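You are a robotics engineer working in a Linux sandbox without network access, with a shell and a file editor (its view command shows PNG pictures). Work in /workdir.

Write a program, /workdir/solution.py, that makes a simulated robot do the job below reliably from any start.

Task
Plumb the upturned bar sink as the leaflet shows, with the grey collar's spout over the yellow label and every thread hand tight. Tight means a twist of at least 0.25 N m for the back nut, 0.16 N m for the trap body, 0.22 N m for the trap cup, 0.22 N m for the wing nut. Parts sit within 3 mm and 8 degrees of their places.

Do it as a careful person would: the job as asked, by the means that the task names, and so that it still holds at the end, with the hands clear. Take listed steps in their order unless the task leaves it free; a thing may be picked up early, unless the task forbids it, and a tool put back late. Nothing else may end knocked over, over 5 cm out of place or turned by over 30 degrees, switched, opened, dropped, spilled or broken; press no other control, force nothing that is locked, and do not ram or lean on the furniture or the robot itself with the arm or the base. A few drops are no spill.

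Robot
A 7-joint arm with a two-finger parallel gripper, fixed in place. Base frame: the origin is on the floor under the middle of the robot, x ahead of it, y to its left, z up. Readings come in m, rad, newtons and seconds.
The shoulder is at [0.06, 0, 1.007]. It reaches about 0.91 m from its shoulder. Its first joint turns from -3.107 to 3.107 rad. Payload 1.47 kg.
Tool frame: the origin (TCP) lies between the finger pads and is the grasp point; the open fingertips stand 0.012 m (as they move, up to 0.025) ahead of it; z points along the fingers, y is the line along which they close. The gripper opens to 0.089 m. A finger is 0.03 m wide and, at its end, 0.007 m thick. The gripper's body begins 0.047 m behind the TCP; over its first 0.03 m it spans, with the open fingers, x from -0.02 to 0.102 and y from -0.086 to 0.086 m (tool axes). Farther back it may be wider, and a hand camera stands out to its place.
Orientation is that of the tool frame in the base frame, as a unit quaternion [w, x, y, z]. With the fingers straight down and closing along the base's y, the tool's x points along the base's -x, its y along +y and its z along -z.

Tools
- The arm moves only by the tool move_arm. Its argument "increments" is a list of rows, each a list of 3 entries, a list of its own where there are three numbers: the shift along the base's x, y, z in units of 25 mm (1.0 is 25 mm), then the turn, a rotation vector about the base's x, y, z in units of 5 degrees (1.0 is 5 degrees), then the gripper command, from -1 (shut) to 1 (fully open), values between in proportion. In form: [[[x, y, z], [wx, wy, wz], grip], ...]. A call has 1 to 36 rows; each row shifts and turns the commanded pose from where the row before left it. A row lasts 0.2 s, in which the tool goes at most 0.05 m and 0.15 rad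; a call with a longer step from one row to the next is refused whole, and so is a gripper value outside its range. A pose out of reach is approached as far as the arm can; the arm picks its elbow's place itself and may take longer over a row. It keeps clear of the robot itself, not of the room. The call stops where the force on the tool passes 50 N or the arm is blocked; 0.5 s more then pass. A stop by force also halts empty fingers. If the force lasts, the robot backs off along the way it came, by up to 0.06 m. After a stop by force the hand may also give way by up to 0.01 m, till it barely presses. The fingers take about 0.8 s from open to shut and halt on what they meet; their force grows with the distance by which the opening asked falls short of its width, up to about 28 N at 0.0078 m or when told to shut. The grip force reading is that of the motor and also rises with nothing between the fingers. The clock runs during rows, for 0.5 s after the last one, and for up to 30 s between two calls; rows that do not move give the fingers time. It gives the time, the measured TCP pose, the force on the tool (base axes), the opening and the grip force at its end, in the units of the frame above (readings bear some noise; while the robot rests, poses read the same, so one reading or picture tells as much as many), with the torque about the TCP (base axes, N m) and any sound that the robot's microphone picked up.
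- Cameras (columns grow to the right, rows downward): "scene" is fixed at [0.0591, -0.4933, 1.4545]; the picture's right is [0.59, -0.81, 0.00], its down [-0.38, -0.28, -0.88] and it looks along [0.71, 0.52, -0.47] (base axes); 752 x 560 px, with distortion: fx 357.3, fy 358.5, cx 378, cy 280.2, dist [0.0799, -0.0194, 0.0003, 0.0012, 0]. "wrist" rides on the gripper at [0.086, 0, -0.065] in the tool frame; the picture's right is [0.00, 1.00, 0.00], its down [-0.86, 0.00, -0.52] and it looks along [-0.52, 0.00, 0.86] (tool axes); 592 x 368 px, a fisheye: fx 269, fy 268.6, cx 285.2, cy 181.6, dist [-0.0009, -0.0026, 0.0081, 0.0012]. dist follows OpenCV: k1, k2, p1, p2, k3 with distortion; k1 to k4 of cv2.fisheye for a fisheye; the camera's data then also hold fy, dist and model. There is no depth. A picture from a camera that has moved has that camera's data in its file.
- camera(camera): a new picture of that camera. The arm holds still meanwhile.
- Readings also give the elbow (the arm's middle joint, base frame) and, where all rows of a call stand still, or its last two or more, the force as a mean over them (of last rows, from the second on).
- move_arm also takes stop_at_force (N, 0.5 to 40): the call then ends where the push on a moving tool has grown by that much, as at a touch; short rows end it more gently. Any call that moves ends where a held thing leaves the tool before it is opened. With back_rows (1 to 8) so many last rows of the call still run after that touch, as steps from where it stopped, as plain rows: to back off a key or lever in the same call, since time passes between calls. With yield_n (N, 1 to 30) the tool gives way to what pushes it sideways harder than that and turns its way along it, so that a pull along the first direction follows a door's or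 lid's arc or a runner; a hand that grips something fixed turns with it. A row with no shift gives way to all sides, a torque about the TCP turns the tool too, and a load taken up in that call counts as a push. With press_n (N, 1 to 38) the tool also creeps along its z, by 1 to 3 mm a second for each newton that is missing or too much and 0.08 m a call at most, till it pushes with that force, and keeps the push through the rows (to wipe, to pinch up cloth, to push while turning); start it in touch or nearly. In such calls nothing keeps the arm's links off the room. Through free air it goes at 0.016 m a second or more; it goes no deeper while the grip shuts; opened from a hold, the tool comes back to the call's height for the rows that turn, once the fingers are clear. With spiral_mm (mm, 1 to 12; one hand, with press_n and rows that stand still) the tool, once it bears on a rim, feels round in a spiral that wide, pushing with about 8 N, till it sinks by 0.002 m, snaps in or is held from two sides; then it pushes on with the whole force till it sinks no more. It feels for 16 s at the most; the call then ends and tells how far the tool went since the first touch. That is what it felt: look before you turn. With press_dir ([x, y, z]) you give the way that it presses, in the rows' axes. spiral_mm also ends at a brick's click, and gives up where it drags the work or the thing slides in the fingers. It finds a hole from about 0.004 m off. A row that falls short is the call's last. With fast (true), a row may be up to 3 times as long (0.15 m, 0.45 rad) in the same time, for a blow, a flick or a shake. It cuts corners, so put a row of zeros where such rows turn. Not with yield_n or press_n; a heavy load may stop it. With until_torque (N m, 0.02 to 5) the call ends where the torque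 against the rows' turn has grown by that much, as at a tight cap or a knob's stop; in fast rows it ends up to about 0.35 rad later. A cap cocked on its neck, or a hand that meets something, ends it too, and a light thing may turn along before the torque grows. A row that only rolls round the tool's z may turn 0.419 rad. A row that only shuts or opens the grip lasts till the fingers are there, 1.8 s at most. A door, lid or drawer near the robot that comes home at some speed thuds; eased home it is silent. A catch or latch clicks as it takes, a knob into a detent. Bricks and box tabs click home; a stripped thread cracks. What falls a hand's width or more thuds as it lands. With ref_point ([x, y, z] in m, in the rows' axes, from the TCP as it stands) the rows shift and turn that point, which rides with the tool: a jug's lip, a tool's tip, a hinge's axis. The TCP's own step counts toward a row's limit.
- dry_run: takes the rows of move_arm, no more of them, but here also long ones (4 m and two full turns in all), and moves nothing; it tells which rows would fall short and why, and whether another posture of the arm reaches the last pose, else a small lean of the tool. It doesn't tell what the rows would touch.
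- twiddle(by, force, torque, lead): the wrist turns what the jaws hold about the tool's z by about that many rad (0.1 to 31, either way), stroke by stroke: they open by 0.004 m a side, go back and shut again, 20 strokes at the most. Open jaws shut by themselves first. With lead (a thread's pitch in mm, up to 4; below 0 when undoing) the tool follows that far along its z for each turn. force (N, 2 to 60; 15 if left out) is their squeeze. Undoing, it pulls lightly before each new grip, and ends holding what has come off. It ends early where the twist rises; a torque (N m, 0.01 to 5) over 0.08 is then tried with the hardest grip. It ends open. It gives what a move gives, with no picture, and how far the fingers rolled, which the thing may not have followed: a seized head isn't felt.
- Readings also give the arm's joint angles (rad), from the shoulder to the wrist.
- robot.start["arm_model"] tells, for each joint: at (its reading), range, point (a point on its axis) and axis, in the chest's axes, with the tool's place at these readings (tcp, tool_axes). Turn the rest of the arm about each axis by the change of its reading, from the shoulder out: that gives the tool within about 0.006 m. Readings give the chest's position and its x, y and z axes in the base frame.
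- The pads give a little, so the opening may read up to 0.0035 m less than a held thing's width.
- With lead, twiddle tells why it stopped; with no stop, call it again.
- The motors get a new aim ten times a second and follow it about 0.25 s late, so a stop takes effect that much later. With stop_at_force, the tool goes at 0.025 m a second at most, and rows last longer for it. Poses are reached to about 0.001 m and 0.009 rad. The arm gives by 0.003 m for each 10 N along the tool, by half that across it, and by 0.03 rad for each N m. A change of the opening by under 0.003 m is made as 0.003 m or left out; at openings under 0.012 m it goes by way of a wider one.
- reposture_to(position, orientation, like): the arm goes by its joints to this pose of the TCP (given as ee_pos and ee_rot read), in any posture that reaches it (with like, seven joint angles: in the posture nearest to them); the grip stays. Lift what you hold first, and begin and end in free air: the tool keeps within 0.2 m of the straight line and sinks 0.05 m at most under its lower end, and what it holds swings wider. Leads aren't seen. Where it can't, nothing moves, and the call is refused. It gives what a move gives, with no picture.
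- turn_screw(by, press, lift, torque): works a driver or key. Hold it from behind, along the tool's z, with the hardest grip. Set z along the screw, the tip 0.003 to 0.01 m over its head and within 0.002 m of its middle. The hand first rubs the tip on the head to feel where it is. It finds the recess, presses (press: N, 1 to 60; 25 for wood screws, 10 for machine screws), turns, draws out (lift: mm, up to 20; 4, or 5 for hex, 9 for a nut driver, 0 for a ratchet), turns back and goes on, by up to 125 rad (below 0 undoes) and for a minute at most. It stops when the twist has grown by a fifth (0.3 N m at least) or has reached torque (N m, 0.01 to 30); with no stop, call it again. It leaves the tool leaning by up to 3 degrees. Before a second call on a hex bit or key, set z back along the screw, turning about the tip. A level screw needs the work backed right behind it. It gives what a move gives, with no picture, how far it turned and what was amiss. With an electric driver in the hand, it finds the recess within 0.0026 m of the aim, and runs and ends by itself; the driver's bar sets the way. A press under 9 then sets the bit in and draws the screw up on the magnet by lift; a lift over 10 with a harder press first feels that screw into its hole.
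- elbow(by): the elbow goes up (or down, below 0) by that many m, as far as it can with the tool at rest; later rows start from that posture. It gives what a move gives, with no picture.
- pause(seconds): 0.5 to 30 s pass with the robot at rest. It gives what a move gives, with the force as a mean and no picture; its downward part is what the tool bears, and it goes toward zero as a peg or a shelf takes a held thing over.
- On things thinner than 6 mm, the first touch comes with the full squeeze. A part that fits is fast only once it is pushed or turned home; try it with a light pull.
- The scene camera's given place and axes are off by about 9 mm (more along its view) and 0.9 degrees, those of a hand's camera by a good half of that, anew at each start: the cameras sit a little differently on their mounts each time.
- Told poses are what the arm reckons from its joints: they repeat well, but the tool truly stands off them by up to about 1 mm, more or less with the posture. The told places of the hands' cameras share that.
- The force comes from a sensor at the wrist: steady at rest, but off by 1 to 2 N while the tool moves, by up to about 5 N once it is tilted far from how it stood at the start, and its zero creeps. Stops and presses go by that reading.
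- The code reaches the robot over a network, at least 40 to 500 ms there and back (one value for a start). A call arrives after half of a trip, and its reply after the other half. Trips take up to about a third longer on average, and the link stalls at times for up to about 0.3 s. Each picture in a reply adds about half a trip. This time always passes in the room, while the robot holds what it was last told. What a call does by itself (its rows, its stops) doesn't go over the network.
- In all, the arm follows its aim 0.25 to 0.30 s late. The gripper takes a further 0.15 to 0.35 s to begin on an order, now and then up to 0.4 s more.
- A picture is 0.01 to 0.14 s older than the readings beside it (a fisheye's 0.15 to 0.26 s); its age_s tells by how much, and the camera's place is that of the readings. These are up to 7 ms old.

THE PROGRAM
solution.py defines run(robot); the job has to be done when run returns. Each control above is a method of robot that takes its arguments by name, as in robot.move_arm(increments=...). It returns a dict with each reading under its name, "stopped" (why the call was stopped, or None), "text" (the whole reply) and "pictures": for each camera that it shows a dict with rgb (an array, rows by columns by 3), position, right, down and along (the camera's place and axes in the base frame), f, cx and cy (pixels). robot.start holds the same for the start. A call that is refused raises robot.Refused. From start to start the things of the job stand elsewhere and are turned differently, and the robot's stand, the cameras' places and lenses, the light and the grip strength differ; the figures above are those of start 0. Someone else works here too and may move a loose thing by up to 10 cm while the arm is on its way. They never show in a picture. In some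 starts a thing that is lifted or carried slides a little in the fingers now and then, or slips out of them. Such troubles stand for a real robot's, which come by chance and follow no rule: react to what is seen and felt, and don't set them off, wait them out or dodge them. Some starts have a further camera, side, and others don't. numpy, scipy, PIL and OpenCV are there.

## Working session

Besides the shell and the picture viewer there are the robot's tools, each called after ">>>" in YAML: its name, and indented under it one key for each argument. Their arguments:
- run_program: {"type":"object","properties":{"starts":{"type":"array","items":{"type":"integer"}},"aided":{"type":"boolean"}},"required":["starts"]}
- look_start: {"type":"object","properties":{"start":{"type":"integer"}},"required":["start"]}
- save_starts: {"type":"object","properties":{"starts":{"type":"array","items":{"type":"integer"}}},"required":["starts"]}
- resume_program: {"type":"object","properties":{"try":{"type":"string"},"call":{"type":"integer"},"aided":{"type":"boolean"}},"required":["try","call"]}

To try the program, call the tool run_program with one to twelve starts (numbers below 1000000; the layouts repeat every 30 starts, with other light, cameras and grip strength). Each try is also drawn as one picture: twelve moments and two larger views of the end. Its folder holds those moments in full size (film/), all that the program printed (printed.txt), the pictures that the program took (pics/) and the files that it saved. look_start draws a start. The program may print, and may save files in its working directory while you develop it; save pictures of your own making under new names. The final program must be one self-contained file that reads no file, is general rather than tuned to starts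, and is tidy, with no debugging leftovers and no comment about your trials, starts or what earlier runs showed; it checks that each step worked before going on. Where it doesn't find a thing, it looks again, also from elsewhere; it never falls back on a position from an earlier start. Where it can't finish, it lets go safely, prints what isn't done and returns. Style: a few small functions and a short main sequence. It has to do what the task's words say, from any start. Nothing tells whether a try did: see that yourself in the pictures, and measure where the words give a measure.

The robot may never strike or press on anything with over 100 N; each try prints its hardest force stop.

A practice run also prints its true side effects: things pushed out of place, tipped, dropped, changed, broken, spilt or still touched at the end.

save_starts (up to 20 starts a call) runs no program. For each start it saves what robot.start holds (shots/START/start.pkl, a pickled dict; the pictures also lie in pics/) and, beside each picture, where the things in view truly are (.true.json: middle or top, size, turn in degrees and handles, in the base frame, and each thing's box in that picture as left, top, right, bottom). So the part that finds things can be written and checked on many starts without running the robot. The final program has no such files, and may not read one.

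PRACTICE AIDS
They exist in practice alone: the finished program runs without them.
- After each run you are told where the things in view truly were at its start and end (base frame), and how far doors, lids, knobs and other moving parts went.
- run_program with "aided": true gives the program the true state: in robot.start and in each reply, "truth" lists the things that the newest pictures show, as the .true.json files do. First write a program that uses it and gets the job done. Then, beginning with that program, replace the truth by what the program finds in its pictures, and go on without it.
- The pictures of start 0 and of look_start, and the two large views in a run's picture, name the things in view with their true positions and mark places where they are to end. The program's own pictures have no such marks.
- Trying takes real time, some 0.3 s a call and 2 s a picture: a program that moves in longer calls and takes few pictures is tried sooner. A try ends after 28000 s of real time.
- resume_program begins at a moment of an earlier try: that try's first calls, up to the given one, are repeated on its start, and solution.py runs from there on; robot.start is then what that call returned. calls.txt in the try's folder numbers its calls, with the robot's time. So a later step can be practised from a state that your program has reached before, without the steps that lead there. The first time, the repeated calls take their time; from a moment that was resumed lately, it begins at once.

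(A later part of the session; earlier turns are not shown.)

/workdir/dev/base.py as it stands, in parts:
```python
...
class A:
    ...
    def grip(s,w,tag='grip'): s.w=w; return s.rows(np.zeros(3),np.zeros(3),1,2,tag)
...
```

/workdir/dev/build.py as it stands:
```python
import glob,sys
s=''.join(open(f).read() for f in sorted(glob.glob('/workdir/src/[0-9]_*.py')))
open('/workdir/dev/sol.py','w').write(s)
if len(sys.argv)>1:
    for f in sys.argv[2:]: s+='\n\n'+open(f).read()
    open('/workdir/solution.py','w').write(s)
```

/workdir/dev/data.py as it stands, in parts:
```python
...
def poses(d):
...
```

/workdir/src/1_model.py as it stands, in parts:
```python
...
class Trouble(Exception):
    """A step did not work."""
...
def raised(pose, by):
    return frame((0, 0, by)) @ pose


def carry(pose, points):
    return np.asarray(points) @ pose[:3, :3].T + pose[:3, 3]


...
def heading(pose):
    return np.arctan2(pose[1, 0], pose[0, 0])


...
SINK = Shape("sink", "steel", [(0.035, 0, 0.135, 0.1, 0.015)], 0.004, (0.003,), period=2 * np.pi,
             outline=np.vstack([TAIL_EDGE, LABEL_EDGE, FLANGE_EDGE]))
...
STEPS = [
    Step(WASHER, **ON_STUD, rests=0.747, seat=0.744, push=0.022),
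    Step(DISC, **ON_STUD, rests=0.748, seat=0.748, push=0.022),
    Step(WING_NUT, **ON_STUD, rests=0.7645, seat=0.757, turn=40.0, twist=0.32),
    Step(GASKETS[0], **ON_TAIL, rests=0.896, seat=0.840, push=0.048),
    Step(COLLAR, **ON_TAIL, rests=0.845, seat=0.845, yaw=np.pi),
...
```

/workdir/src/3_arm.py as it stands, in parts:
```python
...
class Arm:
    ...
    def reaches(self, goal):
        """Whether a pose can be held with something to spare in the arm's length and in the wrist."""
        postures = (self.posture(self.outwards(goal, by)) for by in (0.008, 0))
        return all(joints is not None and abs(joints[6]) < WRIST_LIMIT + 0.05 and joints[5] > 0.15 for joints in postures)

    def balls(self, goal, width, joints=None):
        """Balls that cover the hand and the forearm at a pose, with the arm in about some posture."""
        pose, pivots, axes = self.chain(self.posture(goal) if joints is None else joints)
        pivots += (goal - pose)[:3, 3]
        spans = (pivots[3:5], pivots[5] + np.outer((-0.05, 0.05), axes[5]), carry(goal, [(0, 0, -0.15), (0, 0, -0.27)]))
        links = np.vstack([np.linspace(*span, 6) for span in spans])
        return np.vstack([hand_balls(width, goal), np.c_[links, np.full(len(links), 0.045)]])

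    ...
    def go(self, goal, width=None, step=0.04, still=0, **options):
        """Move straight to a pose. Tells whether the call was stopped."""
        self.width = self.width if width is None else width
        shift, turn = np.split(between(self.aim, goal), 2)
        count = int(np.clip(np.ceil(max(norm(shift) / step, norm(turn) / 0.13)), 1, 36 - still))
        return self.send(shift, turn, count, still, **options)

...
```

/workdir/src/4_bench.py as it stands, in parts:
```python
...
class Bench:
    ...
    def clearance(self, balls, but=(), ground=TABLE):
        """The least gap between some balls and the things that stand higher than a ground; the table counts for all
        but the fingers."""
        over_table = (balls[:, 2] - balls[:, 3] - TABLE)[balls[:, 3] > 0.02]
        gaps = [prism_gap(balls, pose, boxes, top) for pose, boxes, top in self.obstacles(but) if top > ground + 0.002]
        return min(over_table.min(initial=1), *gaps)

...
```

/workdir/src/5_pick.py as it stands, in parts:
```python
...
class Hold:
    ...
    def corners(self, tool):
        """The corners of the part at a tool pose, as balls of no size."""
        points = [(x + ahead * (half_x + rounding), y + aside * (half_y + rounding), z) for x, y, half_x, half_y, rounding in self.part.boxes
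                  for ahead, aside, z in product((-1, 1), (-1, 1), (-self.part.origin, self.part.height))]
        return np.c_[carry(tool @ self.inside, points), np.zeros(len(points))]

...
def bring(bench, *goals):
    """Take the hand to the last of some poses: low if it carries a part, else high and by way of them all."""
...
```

>>> run_program:
  starts: [267,268,269,270,271,272]
  aided: true

```text
start 267: the program ran to its end; ended at 2701 s after 1025 calls; force stops 0; side effects: trap body on the floor; picture: runs/048_start267/film.png
truly, at the start (base frame, m): bar sink middle [0.537, 0.201, 0.818], turned -90.0 degrees; black gasket middle [0.488, 0.48, 0.758], turned -90.0 degrees; overflow collar middle [0.799, 0.404, 0.749], turned 12.0 degrees; black gasket middle [0.488, 0.404, 0.758], turned -90.0 degrees; dip tube middle [0.387, 0.011, 0.777], turned -35.0 degrees; red seal middle [0.564, 0.48, 0.758], turned -90.0 degrees; blue washer middle [0.564, 0.404, 0.758], turned -90.0 degrees; clamp disc middle [0.52, -0.063, 0.744], turned 81.0 degrees; back nut middle [0.684, 0.537, 0.746], turned 180.0 degrees; trap body middle [0.646, -0.075, 0.765], turned 109.0 degrees; trap cup middle [0.434, -0.087, 0.768], turned -31.0 degrees; wing nut middle [0.672, 0.014, 0.75], turned 80.0 degrees; seal rest middle [0.526, 0.442, 0.748], turned -90.0 degrees
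truly, at the end (base frame, m): bar sink middle [0.537, 0.201, 0.818], turned -90.0 degrees; black gasket middle [0.537, 0.236, 0.865], turned 145.0 degrees; overflow collar middle [0.537, 0.25, 0.854], turned -90.0 degrees; black gasket middle [0.538, 0.237, 0.842], turned 140.0 degrees; dip tube middle [0.387, 0.011, 0.777], turned -35.0 degrees; red seal middle [0.564, 0.481, 0.758], turned -90.0 degrees; clamp disc middle [0.538, 0.092, 0.752], turned -2.0 degrees; back nut middle [0.537, 0.236, 0.874], turned 32.0 degrees; trap cup middle [0.434, -0.087, 0.768], turned -31.0 degrees; wing nut middle [0.537, 0.091, 0.767], turned -68.0 degrees; seal rest middle [0.526, 0.443, 0.748], turned -90.0 degrees; waste leaflet middle [0.852, 0.125, 0.873], turned -82.0 degrees
overflow collar: INJECTED DROP at [-0.016  0.081  0.125]
trap body: INJECTED DROP at [-0.084 -0.061  0.125]
trap body: the sink is not where it was seen
trap body: the sink is not where it was seen
trap body: the sink is not where it was seen
trap body: the sink is not where it was seen
trap body: the sink is not where it was seen
trap body: the sink is not where it was seen
trap body: the sink is not where it was seen
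Not done: trap body, red seal, dip tube, trap cup

start 268: the program ran to its end; ended at 1068 s after 645 calls; force stops 0; side effects: waste collar on the floor; picture: runs/048_start268/film.png
truly, at the start (base frame, m): bar sink middle [0.587, 0.123, 0.818], turned -91.0 degrees; black gasket middle [0.53, 0.493, 0.758], turned -107.0 degrees; overflow collar middle [0.781, 0.04, 0.749], turned -112.0 degrees; black gasket middle [0.508, 0.421, 0.758], turned -107.0 degrees; dip tube middle [0.41, 0.033, 0.777], turned 149.0 degrees; red seal middle [0.603, 0.472, 0.758], turned -107.0 degrees; blue washer middle [0.581, 0.399, 0.758], turned -107.0 degrees; clamp disc middle [0.618, -0.22, 0.744], turned 143.0 degrees; back nut middle [0.798, 0.266, 0.746], turned 141.0 degrees; trap body middle [0.465, -0.166, 0.765], turned 119.0 degrees; trap cup middle [0.772, -0.073, 0.768], turned 47.0 degrees; wing nut middle [0.488, -0.065, 0.75], turned 2.0 degrees
truly, at the end (base frame, m): bar sink middle [0.586, 0.124, 0.818], turned -91.0 degrees; black gasket middle [0.53, 0.493, 0.758], turned -107.0 degrees; overflow collar middle [-0.68, 0.886, 0.009], turned -110.0 degrees; black gasket middle [0.588, 0.159, 0.843], turned 137.0 degrees; dip tube middle [0.41, 0.033, 0.777], turned 149.0 degrees; red seal middle [0.603, 0.472, 0.758], turned -107.0 degrees; clamp disc middle [0.585, 0.014, 0.752], turned 73.0 degrees; back nut middle [0.798, 0.266, 0.746], turned 141.0 degrees; trap body middle [0.465, -0.166, 0.765], turned 119.0 degrees; trap cup middle [0.772, -0.073, 0.768], turned 47.0 degrees; wing nut middle [0.584, 0.014, 0.767], turned -68.0 degrees; seal rest middle [0.556, 0.446, 0.748], turned -107.0 degrees; waste leaflet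 middle [0.973, 0.16, 0.873], turned -86.0 degrees
overflow collar: INJECTED DROP at [ 0.041 -0.11   0.125]
overflow collar: it is not on its seat
overflow collar: it is not on its seat
overflow collar: it is not on its seat
overflow collar: it is not on its seat
overflow collar: it is not on its seat
overflow collar: it is not on its seat
overflow collar: it is not on its seat
Not done: overflow collar, upper black gasket, back nut, trap body, red seal, dip tube, trap cup

start 269: the program ran to its end; ended at 2088 s after 1183 calls; force stops 0; side effects: none; picture: runs/048_start269/film.png
truly, at the start (base frame, m): bar sink middle [0.577, 0.095, 0.818], turned -90.0 degrees; black gasket middle [0.507, 0.413, 0.758], turned -98.0 degrees; overflow collar middle [0.802, 0.403, 0.749], turned 172.0 degrees; black gasket middle [0.497, 0.338, 0.758], turned -98.0 degrees; dip tube middle [0.449, -0.151, 0.777], turned 167.0 degrees; red seal middle [0.582, 0.403, 0.758], turned -98.0 degrees; blue washer middle [0.572, 0.328, 0.758], turned -98.0 degrees; clamp disc middle [0.602, -0.21, 0.744], turned -152.0 degrees; back nut middle [0.799, 0.19, 0.746], turned -49.0 degrees; trap body middle [0.774, 0.01, 0.765], turned 103.0 degrees; trap cup middle [0.687, -0.218, 0.768], turned -81.0 degrees; wing nut middle [0.418, 0.153, 0.75], turned 129.0 degrees
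truly, at the end (base frame, m): bar sink middle [0.578, 0.094, 0.818], turned -90.0 degrees; black gasket middle [0.579, 0.13, 0.865], turned 133.0 degrees; overflow collar middle [0.579, 0.142, 0.854], turned -93.0 degrees; black gasket middle [0.579, 0.129, 0.842], turned 168.0 degrees; red seal middle [0.579, 0.13, 0.942], turned 172.0 degrees; clamp disc middle [0.578, -0.015, 0.752], turned 137.0 degrees; back nut middle [0.578, 0.129, 0.874], turned -149.0 degrees; trap body middle [0.594, 0.131, 0.919], turned -85.0 degrees; trap cup middle [0.578, 0.129, 0.973], turned 95.0 degrees; wing nut middle [0.578, -0.016, 0.767], turned 107.0 degrees; seal rest middle [0.54, 0.371, 0.748], turned -97.0 degrees
overflow collar: INJECTED DROP at [-0.072  0.073  0.125]
back nut: INJECTED DROP at [-0.103  0.002  0.125]
trap body: INJECTED DROP at [ 0.155 -0.055  0.125]
red seal: the fingers did not close on it
trap cup: a move was stopped (the held thing left the tool; the commanded pose is now the measured one)
trap cup: a move was stopped (the held thing left the tool; the commanded pose is now the measured one)
All parts are fitted.

start 270: the program ran to its end; ended at 2125 s after 1192 calls; force stops 0; side effects: none; picture: runs/048_start270/film.png
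truly, at the start (base frame, m): bar sink middle [0.669, 0.109, 0.818], turned 85.0 degrees; black gasket middle [0.462, 0.439, 0.758], turned -86.0 degrees; overflow collar middle [0.688, 0.331, 0.749], turned -160.0 degrees; black gasket middle [0.467, 0.363, 0.758], turned -86.0 degrees; dip tube middle [0.599, -0.135, 0.777], turned 4.0 degrees; red seal middle [0.537, 0.445, 0.758], turned -86.0 degrees; blue washer middle [0.543, 0.369, 0.758], turned -86.0 degrees; clamp disc middle [0.66, -0.232, 0.744], turned -144.0 degrees; back nut middle [0.677, 0.454, 0.746], turned 168.0 degrees; trap body middle [0.706, -0.113, 0.765], turned 11.0 degrees; trap cup middle [0.507, -0.146, 0.768], turned 95.0 degrees; wing nut middle [0.483, -0.233, 0.75], turned 23.0 degrees; seal rest middle [0.502, 0.404, 0.748], turned -86.0 degrees
truly, at the end (base frame, m): bar sink middle [0.668, 0.109, 0.818], turned 85.0 degrees; black gasket middle [0.665, 0.074, 0.865], turned -37.0 degrees; overflow collar middle [0.665, 0.06, 0.854], turned 84.0 degrees; black gasket middle [0.665, 0.073, 0.842], turned 161.0 degrees; red seal middle [0.666, 0.074, 0.942], turned 157.0 degrees; clamp disc middle [0.676, 0.218, 0.752], turned -80.0 degrees; back nut middle [0.665, 0.074, 0.874], turned -152.0 degrees; trap body middle [0.65, 0.074, 0.919], turned 90.0 degrees; trap cup middle [0.665, 0.074, 0.973], turned 140.0 degrees; wing nut middle [0.677, 0.219, 0.767], turned -79.0 degrees
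clamp disc: INJECTED DROP at [-0.034 -0.086  0.125]
upper black gasket: a move was stopped (the held thing left the tool; the commanded pose is now the measured one)
upper black gasket: a move was stopped (the held thing left the tool; the commanded pose is now the measured one)
back nut: INJECTED DROP at [0.167 0.077 0.125]
trap body: INJECTED DROP at [0.135 0.078 0.125]
dip tube: INJECTED DROP at [ 0.114 -0.024  0.125]
All parts are fitted.

start 271: the program ran to its end; ended at 2103 s after 1201 calls; force stops 0; side effects: none; picture: runs/048_start271/film.png
truly, at the start (base frame, m): bar sink middle [0.474, 0.238, 0.818], turned -89.0 degrees; black gasket middle [0.402, 0.537, 0.758], turned -91.0 degrees; overflow collar middle [0.52, 0.653, 0.749], turned -38.0 degrees; black gasket middle [0.4, 0.461, 0.758], turned -91.0 degrees; dip tube middle [0.329, 0.042, 0.777], turned -28.0 degrees; red seal middle [0.478, 0.535, 0.758], turned -91.0 degrees; blue washer middle [0.476, 0.459, 0.758], turned -91.0 degrees; clamp disc middle [0.608, -0.094, 0.744], turned -147.0 degrees; back nut middle [0.41, 0.627, 0.746], turned -99.0 degrees; trap body middle [0.653, 0.155, 0.765], turned -93.0 degrees; trap cup middle [0.782, 0.008, 0.768], turned 150.0 degrees; wing nut middle [0.479, -0.048, 0.75], turned 82.0 degrees; seal rest middle [0.439, 0.498, 0.748], turned -91.0 degrees
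truly, at the end (base frame, m): bar sink middle [0.473, 0.238, 0.818], turned -89.0 degrees; black gasket middle [0.473, 0.272, 0.865], turned 153.0 degrees; overflow collar middle [0.473, 0.286, 0.854], turned -90.0 degrees; black gasket middle [0.473, 0.273, 0.842], turned 156.0 degrees; dip tube middle [0.473, 0.273, 0.944], turned 20.0 degrees; red seal middle [0.473, 0.273, 0.942], turned 141.0 degrees; clamp disc middle [0.474, 0.128, 0.752], turned 174.0 degrees; back nut middle [0.473, 0.273, 0.874], turned 54.0 degrees; trap body middle [0.488, 0.274, 0.919], turned -84.0 degrees; trap cup middle [0.473, 0.273, 0.973], turned 129.0 degrees; wing nut middle [0.474, 0.128, 0.767], turned 98.0 degrees; seal rest middle [0.439, 0.498, 0.748], turned -91.0 degrees
clamp disc: INJECTED DROP at [-0.071 -0.039  0.125]
back nut: INJECTED DROP at [-0.108  0.014  0.125]
trap cup: INJECTED DROP at [0.129 0.031 0.125]
All parts are fitted.

start 272: the program ran to its end; ended at 1899 s after 1077 calls; force stops 0; side effects: none; picture: runs/048_start272/film.png
truly, at the start (base frame, m): bar sink middle [0.501, 0.09, 0.818], turned 87.0 degrees; black gasket middle [0.408, 0.419, 0.758], turned -102.0 degrees; overflow collar middle [0.541, 0.532, 0.749], turned -22.0 degrees; black gasket middle [0.392, 0.345, 0.758], turned -102.0 degrees; dip tube middle [0.334, -0.092, 0.777], turned 163.0 degrees; red seal middle [0.482, 0.404, 0.758], turned -102.0 degrees; blue washer middle [0.467, 0.329, 0.758], turned -102.0 degrees; clamp disc middle [0.392, -0.16, 0.744], turned 9.0 degrees; back nut middle [0.575, 0.402, 0.746], turned -177.0 degrees; trap body middle [0.495, -0.285, 0.765], turned -48.0 degrees; trap cup middle [0.497, -0.154,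 0.768], turned 141.0 degrees; wing nut middle [0.329, 0.22, 0.75], turned 54.0 degrees; seal rest middle [0.437, 0.374, 0.748], turned -102.0 degrees
truly, at the end (base frame, m): bar sink middle [0.501, 0.09, 0.818], turned 87.0 degrees; black gasket middle [0.5, 0.055, 0.865], turned 158.0 degrees; overflow collar middle [0.498, 0.042, 0.854], turned 86.0 degrees; black gasket middle [0.5, 0.055, 0.842], turned 149.0 degrees; dip tube middle [0.5, 0.055, 0.944], turned -12.0 degrees; red seal middle [0.5, 0.055, 0.942], turned 111.0 degrees; blue washer middle [0.507, 0.199, 0.746], turned -95.0 degrees; clamp disc middle [0.506, 0.2, 0.752], turned 123.0 degrees; back nut middle [0.499, 0.055, 0.874], turned 81.0 degrees; trap body middle [0.483, 0.056, 0.919], turned 87.0 degrees; trap cup middle [0.499, 0.055, 0.973], turned -136.0 degrees; wing nut middle [0.506, 0.2, 0.767], turned -86.0 degrees; waste leaflet middle [0.772, 0.155, 0.873], turned -94.0 degrees
overflow collar: the fingers did not close on it
overflow collar: INJECTED DROP at [-0.041 -0.101  0.125]
overflow collar: it is not on its seat
back nut: INJECTED DROP at [ 0.155 -0.07   0.125]
dip tube: INJECTED DROP at [ 0.121 -0.106  0.125]
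All parts are fitted.
```

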